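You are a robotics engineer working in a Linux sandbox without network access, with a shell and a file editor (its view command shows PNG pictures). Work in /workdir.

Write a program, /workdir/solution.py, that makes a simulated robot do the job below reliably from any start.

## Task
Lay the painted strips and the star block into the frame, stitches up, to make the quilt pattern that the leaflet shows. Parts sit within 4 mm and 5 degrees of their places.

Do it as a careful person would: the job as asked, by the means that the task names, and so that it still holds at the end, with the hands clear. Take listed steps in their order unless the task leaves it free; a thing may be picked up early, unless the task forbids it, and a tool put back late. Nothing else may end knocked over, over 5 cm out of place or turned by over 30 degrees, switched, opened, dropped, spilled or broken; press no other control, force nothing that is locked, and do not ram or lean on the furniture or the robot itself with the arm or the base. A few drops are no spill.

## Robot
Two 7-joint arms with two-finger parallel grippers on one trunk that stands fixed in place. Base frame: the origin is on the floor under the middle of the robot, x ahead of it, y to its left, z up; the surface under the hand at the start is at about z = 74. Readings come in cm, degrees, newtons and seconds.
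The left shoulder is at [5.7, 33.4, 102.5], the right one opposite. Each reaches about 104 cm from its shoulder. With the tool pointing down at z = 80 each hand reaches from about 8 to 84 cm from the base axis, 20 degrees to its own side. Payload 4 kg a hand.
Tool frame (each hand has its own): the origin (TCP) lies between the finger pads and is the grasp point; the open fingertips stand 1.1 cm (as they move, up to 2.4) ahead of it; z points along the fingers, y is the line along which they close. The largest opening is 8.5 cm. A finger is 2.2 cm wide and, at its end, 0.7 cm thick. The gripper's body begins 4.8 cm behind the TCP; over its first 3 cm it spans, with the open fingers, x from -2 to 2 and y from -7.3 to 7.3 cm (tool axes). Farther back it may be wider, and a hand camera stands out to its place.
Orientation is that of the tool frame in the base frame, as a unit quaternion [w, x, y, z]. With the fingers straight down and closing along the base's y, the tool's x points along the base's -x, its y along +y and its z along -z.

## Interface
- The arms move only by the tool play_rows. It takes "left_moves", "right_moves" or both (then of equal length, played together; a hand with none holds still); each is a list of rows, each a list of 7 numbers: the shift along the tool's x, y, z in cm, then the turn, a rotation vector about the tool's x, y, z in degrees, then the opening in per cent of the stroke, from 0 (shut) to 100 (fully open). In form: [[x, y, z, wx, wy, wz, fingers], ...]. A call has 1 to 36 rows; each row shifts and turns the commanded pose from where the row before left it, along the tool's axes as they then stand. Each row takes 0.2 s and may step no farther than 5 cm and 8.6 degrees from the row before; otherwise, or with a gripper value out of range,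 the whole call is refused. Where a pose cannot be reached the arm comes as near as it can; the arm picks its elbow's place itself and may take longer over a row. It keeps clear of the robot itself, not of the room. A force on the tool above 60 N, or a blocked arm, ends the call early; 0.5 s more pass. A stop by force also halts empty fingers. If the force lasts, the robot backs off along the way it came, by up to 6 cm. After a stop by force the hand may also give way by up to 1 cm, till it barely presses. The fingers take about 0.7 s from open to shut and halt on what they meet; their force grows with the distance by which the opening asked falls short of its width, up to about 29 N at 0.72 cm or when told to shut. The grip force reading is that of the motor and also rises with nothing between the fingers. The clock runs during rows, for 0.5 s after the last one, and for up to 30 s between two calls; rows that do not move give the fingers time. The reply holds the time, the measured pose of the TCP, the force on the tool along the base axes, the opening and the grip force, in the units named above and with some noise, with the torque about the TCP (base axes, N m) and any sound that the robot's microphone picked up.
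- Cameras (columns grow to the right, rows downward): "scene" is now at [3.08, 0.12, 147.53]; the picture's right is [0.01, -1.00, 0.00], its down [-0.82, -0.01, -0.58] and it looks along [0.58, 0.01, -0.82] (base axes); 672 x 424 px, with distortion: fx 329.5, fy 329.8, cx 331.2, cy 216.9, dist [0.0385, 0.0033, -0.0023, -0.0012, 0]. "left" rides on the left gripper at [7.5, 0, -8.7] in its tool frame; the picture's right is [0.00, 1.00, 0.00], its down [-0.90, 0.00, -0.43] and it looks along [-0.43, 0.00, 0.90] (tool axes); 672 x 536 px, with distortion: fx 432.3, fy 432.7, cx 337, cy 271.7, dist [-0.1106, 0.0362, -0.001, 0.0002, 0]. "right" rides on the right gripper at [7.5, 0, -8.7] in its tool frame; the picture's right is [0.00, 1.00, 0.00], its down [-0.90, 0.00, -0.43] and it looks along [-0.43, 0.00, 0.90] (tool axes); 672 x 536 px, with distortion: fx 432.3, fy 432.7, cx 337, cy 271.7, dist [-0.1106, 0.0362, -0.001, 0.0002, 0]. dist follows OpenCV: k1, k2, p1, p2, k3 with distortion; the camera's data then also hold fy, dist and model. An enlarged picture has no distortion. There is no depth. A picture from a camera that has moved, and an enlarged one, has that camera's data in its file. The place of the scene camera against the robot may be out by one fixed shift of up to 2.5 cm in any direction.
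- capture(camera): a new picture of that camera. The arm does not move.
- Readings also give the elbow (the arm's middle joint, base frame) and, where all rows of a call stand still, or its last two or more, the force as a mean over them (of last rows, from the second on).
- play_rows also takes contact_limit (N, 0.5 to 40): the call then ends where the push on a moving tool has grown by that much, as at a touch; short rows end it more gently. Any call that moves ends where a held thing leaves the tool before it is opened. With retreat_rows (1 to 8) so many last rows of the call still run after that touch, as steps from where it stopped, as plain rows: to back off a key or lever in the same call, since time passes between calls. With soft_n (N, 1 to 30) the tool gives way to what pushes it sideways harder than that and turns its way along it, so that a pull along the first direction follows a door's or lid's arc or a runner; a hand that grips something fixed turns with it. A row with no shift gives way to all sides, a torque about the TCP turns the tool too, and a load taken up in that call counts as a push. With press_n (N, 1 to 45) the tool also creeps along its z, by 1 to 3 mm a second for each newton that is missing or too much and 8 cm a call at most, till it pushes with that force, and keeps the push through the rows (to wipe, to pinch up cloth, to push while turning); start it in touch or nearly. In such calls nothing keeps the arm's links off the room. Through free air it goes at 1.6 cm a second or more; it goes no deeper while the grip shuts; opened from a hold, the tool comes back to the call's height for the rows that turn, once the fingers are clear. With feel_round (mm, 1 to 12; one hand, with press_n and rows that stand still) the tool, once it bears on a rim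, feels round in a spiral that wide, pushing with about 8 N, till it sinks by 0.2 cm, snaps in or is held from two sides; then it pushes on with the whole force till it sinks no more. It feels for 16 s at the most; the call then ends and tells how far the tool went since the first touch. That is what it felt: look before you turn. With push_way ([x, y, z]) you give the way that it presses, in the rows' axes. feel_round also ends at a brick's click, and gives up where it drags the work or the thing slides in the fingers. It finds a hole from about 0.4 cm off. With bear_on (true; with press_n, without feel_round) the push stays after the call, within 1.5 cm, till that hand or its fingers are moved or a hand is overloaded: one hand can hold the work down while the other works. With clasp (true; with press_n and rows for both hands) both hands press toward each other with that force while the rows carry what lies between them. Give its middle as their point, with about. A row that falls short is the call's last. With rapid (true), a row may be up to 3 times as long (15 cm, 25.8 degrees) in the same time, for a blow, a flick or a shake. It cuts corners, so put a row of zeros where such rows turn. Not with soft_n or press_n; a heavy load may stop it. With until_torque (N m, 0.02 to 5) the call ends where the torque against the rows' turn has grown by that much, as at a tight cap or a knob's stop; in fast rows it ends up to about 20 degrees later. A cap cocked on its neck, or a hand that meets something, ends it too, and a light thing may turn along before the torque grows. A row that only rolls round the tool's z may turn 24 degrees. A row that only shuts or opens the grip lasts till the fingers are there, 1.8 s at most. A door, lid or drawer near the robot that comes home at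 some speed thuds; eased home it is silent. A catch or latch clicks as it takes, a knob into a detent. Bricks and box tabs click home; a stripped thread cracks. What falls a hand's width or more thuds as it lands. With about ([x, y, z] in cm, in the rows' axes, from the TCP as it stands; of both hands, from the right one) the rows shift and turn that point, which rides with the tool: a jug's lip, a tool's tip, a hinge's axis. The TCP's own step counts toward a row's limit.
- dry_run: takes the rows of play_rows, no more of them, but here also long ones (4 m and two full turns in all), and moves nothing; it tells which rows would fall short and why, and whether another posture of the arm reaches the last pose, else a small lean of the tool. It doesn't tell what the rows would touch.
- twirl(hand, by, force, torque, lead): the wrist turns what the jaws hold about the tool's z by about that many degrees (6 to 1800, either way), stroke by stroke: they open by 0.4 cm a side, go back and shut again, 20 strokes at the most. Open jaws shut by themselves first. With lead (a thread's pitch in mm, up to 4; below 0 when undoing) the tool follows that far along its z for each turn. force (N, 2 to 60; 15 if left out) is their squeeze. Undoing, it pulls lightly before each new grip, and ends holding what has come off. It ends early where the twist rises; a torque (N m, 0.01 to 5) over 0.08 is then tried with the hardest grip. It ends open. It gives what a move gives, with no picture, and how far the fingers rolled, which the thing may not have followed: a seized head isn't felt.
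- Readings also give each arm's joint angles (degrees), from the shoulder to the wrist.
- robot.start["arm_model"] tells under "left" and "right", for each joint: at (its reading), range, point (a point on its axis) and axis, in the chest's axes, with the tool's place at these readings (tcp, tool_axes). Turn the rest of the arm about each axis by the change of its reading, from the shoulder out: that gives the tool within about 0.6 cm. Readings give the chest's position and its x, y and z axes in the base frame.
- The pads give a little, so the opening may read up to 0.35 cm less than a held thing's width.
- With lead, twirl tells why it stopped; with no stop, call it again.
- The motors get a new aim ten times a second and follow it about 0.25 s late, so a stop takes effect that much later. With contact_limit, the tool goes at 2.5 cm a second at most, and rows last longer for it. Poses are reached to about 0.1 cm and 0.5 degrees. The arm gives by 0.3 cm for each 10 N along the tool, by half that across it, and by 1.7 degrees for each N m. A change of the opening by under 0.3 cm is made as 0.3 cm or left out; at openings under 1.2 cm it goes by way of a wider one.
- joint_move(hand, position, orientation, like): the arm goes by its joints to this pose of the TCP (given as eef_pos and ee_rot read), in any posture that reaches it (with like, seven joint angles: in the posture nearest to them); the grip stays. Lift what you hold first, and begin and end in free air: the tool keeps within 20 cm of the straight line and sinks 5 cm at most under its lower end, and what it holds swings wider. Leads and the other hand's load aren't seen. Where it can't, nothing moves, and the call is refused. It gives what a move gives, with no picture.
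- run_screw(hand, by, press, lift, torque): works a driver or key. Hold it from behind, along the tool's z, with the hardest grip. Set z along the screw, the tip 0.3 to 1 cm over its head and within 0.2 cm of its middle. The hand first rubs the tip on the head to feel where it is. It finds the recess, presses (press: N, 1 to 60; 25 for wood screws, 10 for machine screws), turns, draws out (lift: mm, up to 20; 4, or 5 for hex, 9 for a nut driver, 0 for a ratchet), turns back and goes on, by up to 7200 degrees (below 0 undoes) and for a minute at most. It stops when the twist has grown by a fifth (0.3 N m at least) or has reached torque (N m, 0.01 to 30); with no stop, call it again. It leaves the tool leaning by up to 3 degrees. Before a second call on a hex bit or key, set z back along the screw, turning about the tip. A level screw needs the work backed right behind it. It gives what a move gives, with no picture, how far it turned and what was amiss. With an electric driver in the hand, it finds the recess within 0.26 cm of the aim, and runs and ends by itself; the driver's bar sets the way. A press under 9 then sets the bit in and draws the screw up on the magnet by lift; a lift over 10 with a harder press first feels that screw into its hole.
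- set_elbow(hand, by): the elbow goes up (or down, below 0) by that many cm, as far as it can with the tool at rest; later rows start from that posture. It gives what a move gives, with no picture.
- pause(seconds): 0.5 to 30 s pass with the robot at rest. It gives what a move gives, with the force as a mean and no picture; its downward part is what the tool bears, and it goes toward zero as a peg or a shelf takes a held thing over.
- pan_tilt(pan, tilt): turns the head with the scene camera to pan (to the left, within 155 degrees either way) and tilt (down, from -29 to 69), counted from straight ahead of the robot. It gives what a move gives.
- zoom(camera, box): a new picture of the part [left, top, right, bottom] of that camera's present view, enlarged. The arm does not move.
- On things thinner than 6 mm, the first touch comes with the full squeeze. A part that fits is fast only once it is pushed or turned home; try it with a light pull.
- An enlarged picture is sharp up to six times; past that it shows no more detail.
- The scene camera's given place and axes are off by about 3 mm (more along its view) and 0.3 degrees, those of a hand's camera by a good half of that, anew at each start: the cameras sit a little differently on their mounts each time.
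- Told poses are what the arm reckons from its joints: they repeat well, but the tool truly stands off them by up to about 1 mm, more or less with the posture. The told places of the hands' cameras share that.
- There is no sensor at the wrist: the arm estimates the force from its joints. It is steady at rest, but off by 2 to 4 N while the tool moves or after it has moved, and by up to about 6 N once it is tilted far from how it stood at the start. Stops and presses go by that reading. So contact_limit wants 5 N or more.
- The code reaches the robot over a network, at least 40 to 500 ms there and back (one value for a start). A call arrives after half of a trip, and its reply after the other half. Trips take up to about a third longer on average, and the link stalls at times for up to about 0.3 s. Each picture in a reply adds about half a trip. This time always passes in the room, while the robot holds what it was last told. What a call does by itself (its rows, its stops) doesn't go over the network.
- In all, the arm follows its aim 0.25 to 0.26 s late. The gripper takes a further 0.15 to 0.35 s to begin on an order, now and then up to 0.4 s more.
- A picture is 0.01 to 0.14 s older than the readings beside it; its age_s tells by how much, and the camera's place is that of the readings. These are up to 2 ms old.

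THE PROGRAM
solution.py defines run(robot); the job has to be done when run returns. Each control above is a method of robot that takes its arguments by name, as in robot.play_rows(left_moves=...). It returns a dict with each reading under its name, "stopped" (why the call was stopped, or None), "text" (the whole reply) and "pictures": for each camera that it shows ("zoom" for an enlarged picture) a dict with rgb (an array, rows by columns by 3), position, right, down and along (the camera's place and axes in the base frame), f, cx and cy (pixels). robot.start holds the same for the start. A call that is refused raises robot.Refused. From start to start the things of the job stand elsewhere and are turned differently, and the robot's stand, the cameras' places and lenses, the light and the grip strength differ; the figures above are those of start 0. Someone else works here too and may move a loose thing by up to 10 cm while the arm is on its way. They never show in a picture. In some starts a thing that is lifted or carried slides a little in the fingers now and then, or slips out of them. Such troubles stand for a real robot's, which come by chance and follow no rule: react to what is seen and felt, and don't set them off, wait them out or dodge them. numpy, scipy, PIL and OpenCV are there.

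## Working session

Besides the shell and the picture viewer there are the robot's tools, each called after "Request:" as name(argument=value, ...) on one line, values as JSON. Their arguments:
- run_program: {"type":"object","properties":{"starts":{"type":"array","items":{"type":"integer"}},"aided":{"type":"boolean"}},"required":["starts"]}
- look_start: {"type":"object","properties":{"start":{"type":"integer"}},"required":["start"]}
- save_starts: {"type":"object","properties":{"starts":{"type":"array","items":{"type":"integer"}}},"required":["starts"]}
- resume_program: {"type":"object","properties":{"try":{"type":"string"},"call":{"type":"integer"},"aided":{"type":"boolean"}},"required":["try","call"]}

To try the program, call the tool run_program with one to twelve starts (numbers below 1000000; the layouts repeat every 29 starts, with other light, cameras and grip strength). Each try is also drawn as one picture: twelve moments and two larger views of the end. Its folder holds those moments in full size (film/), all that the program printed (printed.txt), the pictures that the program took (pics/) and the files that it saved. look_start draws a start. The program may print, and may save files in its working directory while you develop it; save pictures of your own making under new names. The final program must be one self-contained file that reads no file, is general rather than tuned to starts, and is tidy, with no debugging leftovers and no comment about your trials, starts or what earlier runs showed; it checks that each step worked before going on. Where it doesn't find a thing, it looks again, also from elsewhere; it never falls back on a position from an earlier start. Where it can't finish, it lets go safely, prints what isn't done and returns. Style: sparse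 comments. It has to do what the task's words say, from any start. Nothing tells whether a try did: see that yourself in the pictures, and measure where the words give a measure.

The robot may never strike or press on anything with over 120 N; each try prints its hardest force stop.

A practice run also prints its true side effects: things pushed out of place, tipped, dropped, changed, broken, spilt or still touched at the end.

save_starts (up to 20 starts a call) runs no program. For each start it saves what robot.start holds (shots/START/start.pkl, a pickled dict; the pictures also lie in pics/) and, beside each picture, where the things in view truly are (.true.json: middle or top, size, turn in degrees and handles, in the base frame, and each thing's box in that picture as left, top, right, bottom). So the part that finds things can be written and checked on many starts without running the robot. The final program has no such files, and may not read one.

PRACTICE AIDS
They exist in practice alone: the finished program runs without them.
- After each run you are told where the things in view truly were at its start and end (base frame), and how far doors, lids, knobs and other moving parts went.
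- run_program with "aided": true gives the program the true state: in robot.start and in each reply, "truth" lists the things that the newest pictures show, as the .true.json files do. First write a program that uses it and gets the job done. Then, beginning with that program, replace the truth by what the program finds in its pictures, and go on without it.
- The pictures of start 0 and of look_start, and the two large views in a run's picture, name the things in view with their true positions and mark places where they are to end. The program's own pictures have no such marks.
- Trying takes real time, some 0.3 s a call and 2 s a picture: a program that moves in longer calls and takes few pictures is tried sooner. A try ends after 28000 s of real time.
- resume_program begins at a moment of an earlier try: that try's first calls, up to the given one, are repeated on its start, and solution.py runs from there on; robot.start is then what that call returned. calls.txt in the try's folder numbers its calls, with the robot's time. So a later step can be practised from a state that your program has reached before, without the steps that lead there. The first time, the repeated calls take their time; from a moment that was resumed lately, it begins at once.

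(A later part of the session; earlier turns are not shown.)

```bash
cd /workdir && cat src/c_*.py src/d_*.py
```

```text
def lying(part, pose, level):
    """The pose raised or lowered till the part's lowest corner is on this level."""
    return shifted(pose, UP * (level - part.at(pose).corners()[:, 2].min()))


def spread_of(pose, sideways, up, yaw, tilt):
    """The spread of a step in the part's own axes, from one given for the room's."""
    upright = np.arange(3) == np.abs(pose[2, :3]).argmax()
    return np.r_[np.where(upright, up, sideways), np.where(upright, yaw, tilt)]


def likeness(part, views, pose):
    return agreement(part, Edges(part.half, 0.8, 12), views, pose[None, :3, :3], pose[None, :3, 3], 0.1)[0]


def judge(part, views, pose, hidden=()):
    """Polishes a pose and turns its z toward the mark. Returns (score, pose, whether the mark was seen)."""
    pose, support = fit_pose(views, outline_lines(part, stitched=False), pose, spread_of(pose, 0.5, 0.25, 5, 3), hidden=hidden)
    marks = [mark_strength(part, views, pose, sign * UP, hidden) for sign in (1, -1)]
    front, back = (0.2 if mark is None else mark for mark in marks)
    if back > front or (back == front and pose[2, 2] < 0):
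        pose = pose @ spin(x=180)
    return 0.6 * likeness(part, views, pose) + 0.4 * support + 0.15 * (max(front, back) - 0.5), pose, max(front, back) > 0.4


def identify(part, views, seed, levels, rng, hidden=()):
    """The best of the ways in which the part can lie near the seed: on the first level, or propped on things."""
    shapes = [np.eye(4), spin(x=90)]
    if part.half[0] < 3:
        shapes += [spin(y=90), spin(z=90) @ spin(x=90)]
    results, yaw = [], np.clip(40 / part.half[0], 6, 25)
    for shape, level in itertools.product(shapes, levels):
        pose = lying(part, seed @ shape, level)
        if level == levels[0]:
            spread = spread_of(pose, 0.7, 0.3, yaw, 4) * (1, 1, 1, 0, 1, 1)
            results.append(judge(part, views, search_pose(part, views, pose, spread, rng), hidden))
        else:
            results.append(judge(part, views, search_pose(part, views, pose, spread_of(pose, 0.8, 0.7, yaw, 12), rng, 10), hidden))
    return max(results, key=lambda result: result[0])


def find_frame(view, z, area):
    """Where the view shows a dark square ring round a light floor, or None."""
    cell = 0.3
    dark, points = plan_map(view, (view.tint[..., 2] < -0.8) * view.free, z + FRAME_RIM, area, cell)
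    x, y = np.mgrid[-52:53, -52:53] * cell
    found = []
    for yaw in range(-45, 45, 3):
        c, s = np.cos(np.radians(yaw)), np.sin(np.radians(yaw))
        out = np.maximum(np.abs(x * c + y * s), np.abs(y * c - x * s))
        ring, inside = (out > FRAME_INNER) & (out < FRAME_OUTER), (out > FRAME_INNER - 3) & (out < FRAME_INNER - 1)
        score = cv2.filter2D(dark, -1, (ring / ring.sum() - inside / inside.sum()).astype(np.float32))
        spot = np.unravel_index(score.argmax(), score.shape)
        found.append((score[spot], rigid(points[spot] - UP * FRAME_RIM) @ spin(z=yaw)))
    score, pose = max(found, key=lambda result: result[0])
    return pose if score > 0.4 else None


def calibrate(views, frame, floor):
    """Fits the frame and the camera's mount to views from several sides, given the level of the frame's floor."""
    mount = np.eye(4)
    for reach in (0.8, 0.5, 0.3, 0.15, 0.08, 0.08):
        blocks = []
        for view in views:
            rows, offset, weight, _ = constraints(view, frame_lines, frame, reach)
            blocks.append(np.c_[rows, -rows @ as_step_of(view.pose, frame), offset, 0.25 * weight])
        block = np.vstack(blocks)
        level = rigid((*frame[:2, 3], floor)) @ spin(z=heading(frame[:3, 0]))
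        step = solve(block[:, :12], block[:, 12], block[:, 13], np.r_[twist(frame, level), twist(mount, np.eye(4))],
                     (2, 2, 0.005, 0.02, 0.02, 5, 0.2, 0.2, 0.2, 0.12, 0.12, 0.12), reach)
        frame, mount = stepped(frame, step[:6]), stepped(mount, step[6:])
        for view in views:
            view.pose = view.told @ mount
    return frame, mount


def coloured_area(views, frame, cell):
    """A map of where the surface round the frame is coloured rather than grey, with the point of each cell."""
    total, (x, y, z) = 0, frame[:3, 3]
    for view in views:
        coloured = (np.linalg.norm(view.tint[..., :2], axis=2) > 0.19) * view.free
        layers, points = plan_map(view, np.dstack([coloured, view.free]), z - FRAME_BASE, (x - 35, x + 35, y - 70, y + 70), cell)
        total = total + layers
    return total[..., 0] / (total[..., 1] + 1e-3) > 0.5, points


def find_board(views, frame):
    """The board: the wooden rectangle round the frame."""
    wood, points = coloured_area(views, frame, 0.25)
    local = carry(inverse(frame), points)[..., :2]
    bounds = np.array([[-FRAME_OUTER, FRAME_OUTER]] * 2)
    for axis, end in itertools.product((0, 1, 0), (0, 1)):
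        across, outward = local[..., 1 - axis], local[..., axis] * (2 * end - 1)
        band = (across > bounds[1 - axis, 0]) & (across < bounds[1 - axis, 1]) & (outward > FRAME_OUTER)
        order = np.argsort(outward[band])
        bounds[axis, end] = outward[band][order][np.cumsum(wood[band][order] - 0.7).argmax()] * (2 * end - 1)
    return Box((*np.diff(bounds)[:, 0], BOARD), frame @ rigid((*bounds.mean(1), -FRAME_BASE - BOARD / 2)))


def find_clutter(views, frame, board):
    """Boxes for bulky things beside the board."""
    coloured, points = coloured_area(views, frame, 0.5)
    disc = cv2.getStructuringElement(cv2.MORPH_ELLIPSE, (19, 19))
    bulky = cv2.morphologyEx((coloured & (board.distance(points) > 2)).astype(np.uint8), cv2.MORPH_OPEN, disc)
    count, labels = cv2.connectedComponents(bulky)
    blobs = [points[labels == k] for k in range(1, count)]
    return [Box(np.ptp(blob, axis=0) + UP * 12, rigid((blob.min(0) + blob.max(0)) / 2)) for blob in blobs]


def matched_points(views):
    """Points in the room, from features that two views share."""
    sift, features, found = cv2.SIFT_create(900), [], [np.zeros((0, 3))]
    for view in views:
        keys, words = sift.detectAndCompute(view.rgb.mean(2).astype(np.uint8), view.free.astype(np.uint8))
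        if len(keys) > 2:
            features.append((view.eye, view.rays([key.pt for key in keys]), words))
    for (eye_a, rays_a, words_a), (eye_b, rays_b, words_b) in itertools.combinations(features, 2):
        matches = cv2.BFMatcher().knnMatch(words_a, words_b, 2)
        pairs = np.array([(m.queryIdx, m.trainIdx) for m, n in matches if m.distance < 0.8 * n.distance], int).reshape(-1, 2)
        a, b = rays_a[pairs[:, 0]], rays_b[pairs[:, 1]]
        normal = np.cross(a, b)
        square = (normal ** 2).sum(1) + 1e-9
        range_a, range_b = ((np.cross(eye_b - eye_a, ray) * normal).sum(1) / square for ray in (b, a))
        on_a, on_b = eye_a + a * range_a[:, None], eye_b + b * range_b[:, None]
        good = (square > 0.03) & (range_a > 5) & (range_b > 5) & (np.linalg.norm(on_a - on_b, axis=1) < 0.3)
        found.append((on_a + on_b)[good] / 2)
    return np.vstack(found)


def find_leaflet(views, board, rng):
    """A list with a box for the upright printed sheet and what lies behind it; empty if none is seen."""
    points = matched_points(views)
    points = points[(points[:, 2] > board.pose[2, 3] + 1) & (board.distance(points) < 45)]
    best = points[:0]
    for _ in range(600 * (len(points) > 20)):
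        a, b, c = points[rng.choice(len(points), 3, replace=False)]
        normal = unit(np.cross(b - a, c - a) + 1e-9)
        near = points[np.abs((points - a) @ normal) < 0.35]
        if abs(normal[2]) < 0.7 and len(near) > len(best):
            best = near
    if len(best) < 20:
        return []
    middle = best.mean(0)
    normal = np.linalg.svd(best - middle, full_matrices=False)[2][2]
    normal *= np.sign(normal @ (middle - board.pose[:3, 3]))
    side = unit(np.cross(UP, normal))
    face = rigid(middle, np.stack([normal, side, np.cross(normal, side)], 1))
    local = carry(inverse(face), best)
    across = local[(np.linalg.norm(local[:, None] - local, axis=2) < 4).sum(1) > 2, 1]
    foot = (board.pose[2, 3] - middle[2]) / face[2, 2]
    low, high = np.array([0, across.min() - 2, foot]), np.array([12, across.max() + 2, foot + 45])
    return [Box(high - low, face @ rigid((low + high) / 2))]


def best_views(views, box, count):
    """A few views that show the box well, from different sides."""
    middle, chosen = box.pose[:3, 3], []
    worth = np.array([view.shows(box.skin(1.0)).mean() ** 2 / np.linalg.norm(view.eye - middle) for view in views])
    sights = unit(np.array([view.eye for view in views]) - middle)
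    least = 0.1 * worth.max()
    while len(chosen) < count and worth.max() > least:
        chosen.append(views[worth.argmax()])
        worth = worth * np.minimum(np.linalg.norm(sights - sights[worth.argmax()], axis=1) / 0.6, 1)
    return chosen


CAMERA = rigid((7.5, 0.0, -8.7)) @ spin(y=-25.5) @ spin(z=90)
SHOULDER = {hand: np.array([6.0, 33.0 * SIDE[hand], 102.5]) for hand in HANDS}
UPPER_ARM, FOREARM, WRIST_BACK, STROKE = 42.1, 31.4, 30.95, 8.5
REACH, ELBOW_UP = (26.0, 73.0), (0, 15, 0, 95, 0, 70, 0)


def pointing_down(position, yaw, lean=(0.0, 0.0)):
    """A tool pose whose x (the camera's side) has this heading, then leaned by a level rotation vector."""
    return rigid(position) @ spin(*lean) @ spin(z=yaw) @ spin(x=180)


def open_air(hand):
    return pointing_down((45, 20 * SIDE[hand], 104), 0)


def looking(eye, target, yaw):
    """The tool pose that puts the hand camera at the eye, facing the target, with the top of its picture toward yaw."""
    along = unit(target - eye)
    right = unit(np.cross(along, spin(z=yaw)[:3, 0]))
    return rigid(eye, np.stack([right, np.cross(along, right), along], 1)) @ inverse(CAMERA)


def backed(pose, by):
    return pose @ rigid((0, 0, -by))


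def lean_of(pose):
    return np.degrees(np.arccos(np.clip(-pose[2, 2], -1, 1)))


def wrist(pose):
    return backed(pose, WRIST_BACK)[:3, 3]


def stretch(hand, pose):
    return np.linalg.norm(wrist(pose) - SHOULDER[hand])


def raised_elbow(hand, pose):
    """Where the elbow is when it stands as high as it can with the tool at this pose."""
    way, far = wrist(pose) - SHOULDER[hand], stretch(hand, pose)
    along = min((UPPER_ARM ** 2 - FOREARM ** 2 + far ** 2) / (2 * far), UPPER_ARM)
    return SHOULDER[hand] + along * way / far + np.sqrt(UPPER_ARM ** 2 - along ** 2) * unit(UP - way * way[2] / far ** 2)


def wrist_angles(hand, pose, near=15.0):
    """The sizes of the wrist's twist and bend, and its roll, with the elbow raised."""
    forearm = unit(wrist(pose) - raised_elbow(hand, pose))
    hinge, level = unit(np.cross(forearm, pose[:3, 2])), unit(np.cross(UP, wrist(pose) - SHOULDER[hand]))
    turn, bend = np.degrees(np.arccos(np.clip([hinge @ level, forearm @ pose[:3, 2]], -1, 1)))
    return turn, bend, near + wrap(SIDE[hand] * heading(-hinge @ pose[:3, 1::-1]) - near)


def attitude(hand, pose, near=15.0):
    """Lean and heading of a tool pose; the heading is unwrapped so that the wrist's roll stays in its range."""
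    lean = unit(np.cross(-UP, pose[:3, 2]) + 1e-12) * lean_of(pose)
    about = heading(wrist(pose) - SHOULDER[hand]) - SIDE[hand] * wrist_angles(hand, pose, near)[2]
    return lean[:2], about + wrap(heading((spin(*-lean) @ pose)[:3, 0]) - about)


def in_reach(hand, pose, spare=0.0):
    if not REACH[0] < stretch(hand, pose) < REACH[1] - spare:
        return False
    turn, bend, roll = wrist_angles(hand, pose)
    return turn < 75 and 6 < bend < 112 and -140 < roll < 170


def strain(hand, pose):
    """A cost for poses near the ends of the arm's range, or with the wrist nearly straight."""
    turn, bend, roll = wrist_angles(hand, pose)
    return np.maximum([stretch(hand, pose) - 69, turn - 40, abs(bend - 62) - 38, abs(roll - 15) - 120], 0) @ (0.4, 0.05, 0.12, 0.03)


def leaned_in(hand, pose, pivot):
    """The pose swung about a point, toward the shoulder or away from it, till the arm can hold it."""
    axis = unit(np.cross(UP, SHOULDER[hand] - pivot))
    for angle in sorted(range(-30, 60, 3), key=abs):
        swung = rigid(pivot) @ spin(*axis * angle) @ rigid(-pivot) @ pose
        if REACH[0] + 2 < stretch(hand, swung) < REACH[1] - 1:
            return swung
    return pose


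class Arm:
    """One arm with its camera. `part` is what it holds, at the pose `hold` in the tool's axes."""

    def __init__(self, robot, hand):
        self.robot, self.hand = robot, hand
        self.opening, self.part, self.hold, self.width = 100.0, None, None, None
        self.read(robot.start)
        picture = robot.start["pictures"][hand]
        self.cast, self.mount = colour_cast(picture), np.eye(4)
        self.tool_in_camera = inverse(told_pose(picture)) @ self.pose

    def read(self, reply):
        w, x, y, z = reply[f"{self.hand}_ee_rot"]
        self.pose = rigid(reply[f"{self.hand}_eef_pos"], Rotation.from_quat([x, y, z, w]).as_matrix())
        self.gap = reply[f"{self.hand}_finger_gap"]
        self.joints, self.elbow = reply[f"{self.hand}_joint angles"], np.array(reply[f"{self.hand}_elbow"])

    def route(self, goals, speed=4.5):
        """Poses, one for each row, that lead through the goals and ease in and out."""
        poses, start = [], self.pose
        lean, yaw = attitude(self.hand, start, self.joints[6])
        for goal in goals:
            goal_lean, goal_yaw = attitude(self.hand, goal)
            turn = abs(goal_yaw - yaw) + np.linalg.norm(goal_lean - lean)
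            count = int(np.ceil(1.25 * max(np.linalg.norm(goal[:3, 3] - start[:3, 3]) / speed, turn / min(4 * speed, 8.2), 0.1)))
            for t in np.arange(1, count + 1) / count:
                t -= 0.25 * np.sin(2 * np.pi * t) / (2 * np.pi)
                poses.append(pointing_down(start[:3, 3] + t * (goal[:3, 3] - start[:3, 3]), yaw + t * (goal_yaw - yaw),
                                           lean + t * (goal_lean - lean)))
            start, lean, yaw = goal, goal_lean, goal_yaw
        return poses

    def move(self, *goals, speed=4.5, rest=1, gap=None, far=False, **options):
        """Goes through the goals; returns why the arm was stopped, if it was. Far moves keep the elbow from swinging out."""
        if gap is not None:
            self.opening = float(np.clip(100 * gap / STROKE, 0, 100))
        poses = [self.pose] + self.route(goals, speed)
        steps = [twist(a, b) for a, b in zip(poses, poses[1:])] + [np.zeros(6)] * rest
        rows = np.c_[steps, [self.opening] * len(steps)]
        for batch in np.array_split(rows, np.ceil(len(rows) / (11 if far else 36))):
            if far and np.linalg.norm(self.elbow - raised_elbow(self.hand, self.pose)) > 7:
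                self.read(self.robot.set_elbow(hand=self.hand, by=20))
            reply = self.robot.play_rows(**{f"{self.hand}_moves": batch.tolist()}, **options)
            self.read(reply)
            if reply["stopped"]:
                return reply["stopped"]
        return None

    def unwind(self, pose):
        """Takes the plain posture at this pose, which must be in free air."""
        x, y, z, w = Rotation.from_matrix(pose[:3, :3]).as_quat().tolist()
        self.read(self.robot.joint_move(hand=self.hand, position=pose[:3, 3].tolist(), orientation=[w, x, y, z], like=list(ELBOW_UP)))

    def is_off(self, goal):
        return np.linalg.norm(twist(self.pose, goal) / (1, 1, 1, 3, 3, 3))

    def go(self, *goals, **options):
        stopped = self.move(*goals, **options)
        if stopped:
            raise Trouble(f"the {self.hand} arm {stopped}")

    def slide(self, way, distance):
        """Slowly sideways, till the load touches something."""
        self.move(shifted(self.pose, way * distance), speed=0.08, contact_limit=6)

    def feel_down(self, distance):
        """The level at which the fingertips touch; infinite if they don't. A stop counts once a second push gets no farther."""
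        lowest, level = shifted(self.pose, -UP * distance), np.inf
        for _ in range(6):
            if not self.move(lowest, speed=0.2, contact_limit=7):
                break
            last, level = level, self.pose[2, 3] - fingertip(self.gap)
            if last - level < 0.1:
                return last
        return np.inf

    def grip(self, gap):
        self.move(gap=gap, rest=3)

    def trim(self, goal, tolerance=0.04, tries=3):
        """Small moves till the measured pose is on the goal."""
        for _ in range(tries):
            error = twist(self.pose, goal)
            if np.abs(error[:2]).max() < tolerance and abs(error[2]) < 2 * tolerance and np.abs(error[3:]).max() < 0.45:
                break
            self.go(stepped(goal, np.r_[0, 0, 0, -np.clip(error[3:], -0.12, 0.12)]), speed=1.0)

    def look(self, balance=False):
        picture = self.robot.capture(camera=self.hand)["pictures"][self.hand]
        if balance:
            self.cast = colour_cast(picture)
        self.pose = told_pose(picture) @ self.tool_in_camera
        return View(picture, self.cast, self.mount, self.pose, self.gap)
```

```bash
cd /workdir && cat src/e_*.py src/f_*.py
```

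```text
class Bench:
    """What is known of the work place. The leaflet's top is the frame's far side."""

    def __init__(self, frame, board, standing, rng):
        self.frame, self.board, self.standing, self.rng = frame, board, standing, rng
        self.floor, self.table = frame[2, 3], board.pose[2, 3] - BOARD / 2
        self.parts, self.laid, self.whim = log_cabin(), [], 0.0

    def chance(self):
        """A random cost, so that a choice that failed is not made again and again."""
        return self.rng.uniform(0, self.whim)

    def level(self, point):
        """The height of the bare surface under a point."""
        if np.abs(carry(inverse(self.frame), point)[:2]).max() < FRAME_OUTER:
            return self.floor
        return self.table + BOARD * (np.abs(carry(inverse(self.board.pose), point)[:2]) < self.board.half[:2]).all()

    def others(self, *parts):
        return [part for part in self.parts if part not in parts and part.pose is not None]

    def loose(self):
        return [part for part in self.parts if part not in self.laid]

    def loose_but(self, part):
        return [other for other in self.others(part) if other not in self.laid]

    def rim(self):
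        bar = rigid(((FRAME_OUTER + FRAME_INNER) / 2, 0, (FRAME_RIM - FRAME_BASE) / 2))
        size = (FRAME_OUTER - FRAME_INNER, 2 * FRAME_OUTER, FRAME_RIM + FRAME_BASE)
        return [Box(size, self.frame @ spin(z=90 * k) @ bar) for k in range(4)]

    def fixtures(self):
        cleats = [Box((2 * FRAME_OUTER + 2.8, 8.4, FRAME_BASE), self.frame @ spin(z=yaw) @ rigid(-UP * FRAME_BASE / 2)) for yaw in (0, 90)]
        base = Box((2 * FRAME_INNER, 2 * FRAME_INNER, FRAME_BASE), self.frame @ rigid(-UP * FRAME_BASE / 2))
        bounds = [Box((400, 40, 200), self.frame @ rigid((0, side * (WORK_WIDTH / 2 + 20), 0))) for side in (1, -1)]
        return [Box((400, 400, 40), rigid(UP * (self.table - 20))), *bounds, self.board, base, *cleats, *self.rim(), *self.standing]

    def obstacles(self, *without):
        return self.fixtures() + self.others(*without)

    def place_of(self, part):
        left, right, bottom, top = part.cells
        middle = (CELL * ((bottom + top) / 2 - 5), CELL * (5 - (left + right) / 2), part.half[2])
        return self.frame @ rigid(middle) @ spin(z=90 * (right - left > top - bottom))

    def outward(self, part):
        """The direction from the part's place to the side of the frame that it runs along; zero for the block."""
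        place = self.place_of(part)
        return place[:3, 1] * np.sign(place[:3, 1] @ (place[:3, 3] - self.frame[:3, 3])) * (not part.square)

    def slot(self, part):
        """The part's place, closed up to what lies outside it."""
        return shifted(self.place_of(part), self.outward(part) * part.slack)

    def wall_height(self, part, pose, way):
        """How high the rim or the laid part stands that adjoins this side of the part."""
        point = carry(pose, way * (part.half + 0.8) + UP * (0.5 - part.half[2]))
        return max([2 * other.half[2] for other in self.laid if other.distance(point) < 0], default=FRAME_RIM)

    def misfit(self, part, pose):
        """How far the part is off its slot: along, across, up and turned."""
        slot = self.slot(part)
        turned = wrap(heading(pose[:3, 0]) - heading(slot[:3, 0]), 90 if part.square else 180)
        top = part.at(pose).corners()[1::2, 2] - self.floor - 2 * part.half[2]
        return np.abs(np.r_[carry(inverse(slot), pose[:3, 3])[:2], np.abs(top).max(), turned])

    def gap_behind(self, part):
        """How far a laid strip could move outward, were all on its side closed up to the outermost."""
        outermost = self.parts[self.parts.index(part) % 4]
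        own, common = ((self.slot(strip) - strip.pose)[:3, 3] @ self.outward(part) for strip in (part, outermost))
        return own - np.clip(common, -0.15, 0.15)

    def over_frame(self, part):
        return part.pose is not None and np.abs(carry(inverse(self.frame), part.skin(1.0))[:, :2]).max(1).min() < FRAME_INNER + 0.5

    def confirm(self, part, views):
        """Whether the views show the part down in its slot with its mark up; if so its pose is set."""
        slot = self.slot(part)
        hidden = self.near(part, slot) + self.rim()
        lines, pose, support = outline_lines(part, top_only=True), slot, 0
        for along, across in ((0, 0), (0, 0.25), (0, -0.25), (0.25, 0), (-0.25, 0), (0, 0.45), (0, -0.45)):
            if support < 0.85:
                fit = fit_pose(views, lines, slot @ rigid((along, across, 0)), (0.25, 0.25, 0.2, 1, 2, 2), hidden=hidden)
                pose, support = max((pose, support), fit, key=lambda result: result[1])
        fits = (self.misfit(part, pose) < (0.55, 0.55, 0.4 * part.half[2], 4)).all()
        if support < 0.4 or not fits or (mark_strength(part, views, pose, UP, hidden) or 0) < 0.4:
            return False
        part.pose = lying(part, levelled(pose), self.floor)
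        return True

    def settle(self, part):
        """Puts a measured pose right down on the surface, where it nearly rests on it."""
        corners = part.corners()
        low = corners[np.argsort(corners[:, 2])[:4]]
        if np.abs(low[:, 2] - self.level(part.pose[:3, 3])).max() < 0.28:
            part.pose = lying(part, levelled(part.pose), self.level(part.pose[:3, 3]))
        elif abs(low[0, 2] - self.level(low[0])) < 0.3:
            part.pose = lying(part, part.pose, self.level(low[0]))

    def near(self, part, pose):
        return [other for other in self.others(part) if other.distance(part.at(pose).skin(2.0)).min() < 4]

    def search(self, parts, views, area, propped=False):
        """Looks for parts of one paint in an area, and sets their poses; None for those that it doesn't find."""
        for part in parts:
            part.pose = None
        alike, found = [other for other in self.others() if other.paint == parts[0].paint], []
        height = 2 * parts[0].half[2]
        levels = self.table + np.array([1.7, height, height + BOARD] + [height + 2.5, height + 4] * propped)
        for seed in seeds(parts[-1], views, levels, area, alike + self.standing, len(parts) + 3):
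            shown, hidden = best_views(views, parts[0].at(seed), 4), self.near(parts[0], seed)
            rests = [self.level(seed[:3, 3])]
            if propped:
                rests += [rests[0] + rise for rise in (0.6, 1.8, 3.0)]
            if shown:
                found.append([identify(part, shown, seed, rests, self.rng, hidden) for part in parts])
        best = missing = [(LEAST_SCORE, None, False)] * len(parts)
        for choice in itertools.permutations(found + [missing] * len(parts), len(parts)):
            results = [row[k] for k, row in enumerate(choice)]
            boxes = [part.at(pose) for part, (_, pose, _) in zip(parts, results) if pose is not None]
            pairs = list(itertools.combinations(boxes, 2)) + list(itertools.product(boxes, self.others()))
            if sum(r[0] for r in results) > sum(r[0] for r in best) and all(a.distance(b.skin(1.0)).min() > -0.5 for a, b in pairs):
                best = results
        for part, (_, pose, _) in zip(parts, best):
            part.pose = pose
            if pose is not None:
                self.settle(part)

    def search_all(self, views):
        x, y = self.frame[:2, 3]
        area = (x - 40, x + 32, y - 60, y + 60)
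        for part in self.loose():
            part.pose = None
        for paint in PAINT:
            parts = [part for part in self.loose() if part.paint == paint]
            for propped in (False, True):
                if any(part.pose is None for part in parts):
                    self.search(parts, views, area, propped)
            for view in views:
                view.paints.clear()


BODY = [Box((7.8, 12.8, 6.0), rigid((0, 0, -10.8))), Box((9.4, 9.4, 20.0), rigid((0, 0, -23.0))),
        Box((7.0, 9.5, 5.5), rigid((6.8, 0, -10.4))), Box((12, 12, 12), rigid((0, 0, -WRIST_BACK)))]


@functools.lru_cache(None)
def tool_points(gap):
    fingers = [box.skin(0.55 if box.half[0] < 1.2 else 1.3) for box in finger_boxes(gap)]
    return np.vstack(fingers + [box.skin(2.4) for box in BODY[:-1]] + [BODY[-1].skin(6.0)])


def clearance(poses, points, boxes, cap=2.0):
    """The least distance, up to the cap, between the boxes and the points as they ride on these poses."""
    cloud = np.vstack([carry(pose, points) for pose in poses])
    for box in boxes:
        corners = box.corners()
        near = cloud[cloud[:, 2] < corners[:, 2].max() + cap]
        near = near[((near > corners.min(0) - cap) & (near < corners.max(0) + cap)).all(1)]
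        if len(near):
            cap = min(cap, box.distance(near).min())
        if cap < 0:
            break
    return cap


class Grasp:
    """A way to hold a part: `tool` is the tool's pose in the part's axes."""

    def __init__(self, part, down, across, offset, pitch, depth, roll=0.0):
        self.width = 2 * abs(across @ part.half)
        axes = rigid(rotation=np.stack([np.cross(across, down), across, down], 1))
        tip = rigid((offset, 0, depth - abs(down @ part.half))) @ spin(y=pitch)
        self.tool = backed(axes @ tip, fingertip(self.width))
        self.swing = spin(x=roll)
        self.opening = self.width + 0.9 + 2.5 * abs(np.sin(np.radians(roll)))
        self.cost = 0.25 * abs(offset) + 0.1 * abs(pitch) + 0.25 * abs(roll) + 5 * max(0.9 - depth, 0)

    def on(self, pose):
        tip = rigid((0, 0, fingertip(self.width)))
        return pose @ self.tool @ tip @ self.swing @ inverse(tip)


def sides_of(part):
    """The part's axis that points down now, and those across which the fingers can close."""
    axis = np.abs(part.pose[2, :3]).argmax()
    across = [sign * np.eye(3)[k] for k in range(3) for sign in (1, -1) if k != axis and part.half[k] < 3.7]
    return -np.sign(part.pose[2, axis]) * np.eye(3)[axis], across


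def offsets_along(half):
    most = max(half - 1.5, 0)
    return np.linspace(-most, most, 2 * int(np.ceil(most / 1.2)) + 1)


def laying_grasps(part):
    """Shallow grasps from the stitched face that leave the nearer end in the camera's view."""
    down, sides = sides_of(part)
    for across, pitch in itertools.product(sides, (0, -5, 5, -10, 10, -15, 15, -20, 20)):
        if np.isclose(abs(across @ part.half), part.half[1]):
            for offset in offsets_along(part.half[0]):
                grasp = Grasp(part, down, across, offset, pitch, GRIP_DEPTH - 0.35 * abs(np.sin(np.radians(pitch))))
                ends = carry(inverse(grasp.tool @ CAMERA), part.corners())
                if (ends[:, 1] / ends[:, 2]).min() > -0.5:
                    yield grasp


def deep_grasps(part, pitches, rolls=(0,), offsets=None, depths=(1.5,)):
    down, sides = sides_of(part)
    for across, pitch, roll, most in itertools.product(sides, pitches, rolls, depths):
        slant = 1.1 * abs(np.sin(np.radians(pitch))) + 1.7 * abs(np.sin(np.radians(roll)))
        depth = min(most, 2 * abs(down @ part.half) - 0.35) - slant
        for offset in offsets or offsets_along(abs(np.cross(across, down) @ part.half)):
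            if depth > 0.25:
                yield Grasp(part, down, across, offset, pitch, depth, roll)


def turned_alike(part, pose):
    """The poses that look the same as this one."""
    return [pose @ spin(z=yaw) for yaw in range(0, 360, 90 if part.square else 180)]


def seated(bench, part, hold, pose, width):
    """The tool pose that holds the part at this pose, raised till the fingers clear the neighbours."""
    tool, walls = pose @ inverse(hold), bench.rim() + [other for other in bench.laid if other is not part]
    for rise in np.arange(0.03, 0.75, 0.04):
        if clearance([shifted(tool, UP * rise)], tool_points(round(width + 0.5, 1)), walls, 0.2) > 0.1:
            return shifted(tool, UP * rise), rise
    return None, None


def laying_pose(bench, hand, part, hold, width, slot):
    """Of the ways round in which a held part fits its slot, the one that the hand does best; with its cost."""
    options = []
    for pose in turned_alike(part, slot):
        tool = pose @ inverse(hold)
        if in_reach(hand, tool) and in_reach(hand, shifted(tool, UP * (2 * part.half[2] + 0.5))):
            options.append((strain(hand, tool), pose))
    for cost, pose in sorted(options, key=lambda option: option[0]):
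        tool, rise = seated(bench, part, hold, pose, width)
        if tool is not None and clearance([tool], tool_points(round(width, 1)), bench.standing + bench.loose_but(part), 0.3) > 0.2:
            return cost + 2 * rise, pose
    return None, None


def entries(bench, hand, part, hold, slot):
    """The ways into the slot, the best first. The part is tilted so that one end, or corner, dips in short of its wall.

    Each way is that pose and the directions, in the slot's axes, in which the part then slides to the wall.
    """
    axes, options = np.eye(3)[:1 + part.square], []
    for signs in itertools.product((1, -1), repeat=len(axes)):
        ways = axes * np.array(signs)[:, None]
        lead, trail = (bench.wall_height(part, slot, sign * ways[0]) for sign in (1, -1))
        length = 2 * part.half[0] - ENTRY_GAP
        tilt = np.clip((0.6 + trail - lead) / length, 0.01, 0.16)
        window, corner = length * tilt + lead - trail, (ways.sum(0) - UP) * part.half
        pose = slot @ rigid(corner - ENTRY_GAP * ways.sum(0) + UP * (lead - window / 2))
        pose = shifted(pose @ spin(*np.degrees(tilt) * np.cross(UP, ways.sum(0))) @ rigid(-corner), -ENTRY_GAP * bench.outward(part))
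        tool = pose @ inverse(hold)
        if window > 0.4 and in_reach(hand, tool, -0.7):
            options.append((trail - lead + 0.25 * strain(hand, tool) + 0.01 * lean_of(tool), pose, ways))
    return [option[1:] for option in sorted(options, key=lambda option: option[0])]


def taking_cost(bench, hand, part, grasp, ignore=()):
    """What speaks against taking the part so; None if it can't be done."""
    tool = grasp.on(part.pose)
    if lean_of(tool) > 50 or not (in_reach(hand, tool) and in_reach(hand, backed(tool, APPROACH), -0.4)):
        return None
    poses, points = [backed(tool, by) for by in (0, 1.5, APPROACH)], tool_points(round(grasp.opening, 1))
    room = clearance(poses, points, bench.others(part, *ignore) + bench.standing, 0.7)
    if room < 0.08 or clearance(poses[:1], points, bench.fixtures(), 0.2) < 0.08:
        return None
    across = max(-SIDE[hand] * tool[1, 3], 0)
    return grasp.cost + 6 * (0.7 - room) + strain(hand, tool) + 0.08 * across + 0.03 * lean_of(tool) + bench.chance()


def ranked(bench, part, grasps, ignore=()):
    """The hands and grasps that can take the part, the best first."""
    options = [(taking_cost(bench, hand, part, grasp, ignore), hand, grasp) for grasp in grasps for hand in HANDS]
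    return sorted((option for option in options if option[0] is not None), key=lambda option: option[0])


def plan_laying(bench, part):
    """The best hand and grasp that take the part straight to its place, or None."""
    best, least, slot = None, np.inf, bench.slot(part)
    for cost, hand, grasp in ranked(bench, part, laying_grasps(part)):
        if cost >= least:
            break
        more, _ = laying_pose(bench, hand, part, inverse(grasp.tool), grasp.width, slot)
        if more is not None and cost + more < least:
            best, least = (hand, grasp), cost + more
    return best


def resting_pose(bench, hand, part, hold, width, now):
    """A tool pose that sets the held part down in the open, with its stitches up if the hand can lean so far; or None."""
    edge = bench.board.corners()[:, 0].min()
    spots = itertools.product(edge + np.array([-4, -8, -12, -16, 4, 9]), bench.frame[1, 3] + np.arange(-32, 33, 4))
    spots = sorted(spots, key=lambda spot: np.hypot(spot[0] - 42, 0.5 * (spot[1] - 12 * SIDE[hand])) + bench.rng.uniform(0, 4))
    axis = 2 if hold[2, 2] < -0.5 else np.abs(hold[2, :3]).argmax()
    flat = rigid(rotation=Rotation.align_vectors([UP], [-np.sign(hold[2, axis]) * np.eye(3)[axis]])[0].as_matrix())
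    yaws = sorted(range(0, 360, 30), key=lambda yaw: np.linalg.norm(twist(now, spin(z=yaw) @ flat @ inverse(hold))[3:]))
    around, skin = bench.others(part) + bench.rim() + bench.standing, part.at(np.eye(4)).skin(0.9)
    for (room, most), (x, y), yaw in itertools.product(((3.5, 0.6), (2.0, 3.0)), spots, yaws):
        pose = rigid((x, y, 0)) @ spin(z=yaw) @ flat
        pose = lying(part, pose, bench.level(pose[:3, 3] + UP * bench.table))
        tool = pose @ inverse(hold)
        if not in_reach(hand, tool, 3) or strain(hand, tool) > most or clearance([pose], skin, around, room) < room:
            continue
        even = {bench.level(corner) for corner in Box(2 * part.half + 3, pose).corners()}
        if len(even) == 1 and clearance([tool, backed(tool, 4)], tool_points(round(width + 0.9, 1)), bench.obstacles(part), 0.3) > 0.15:
            return tool
    return None
```

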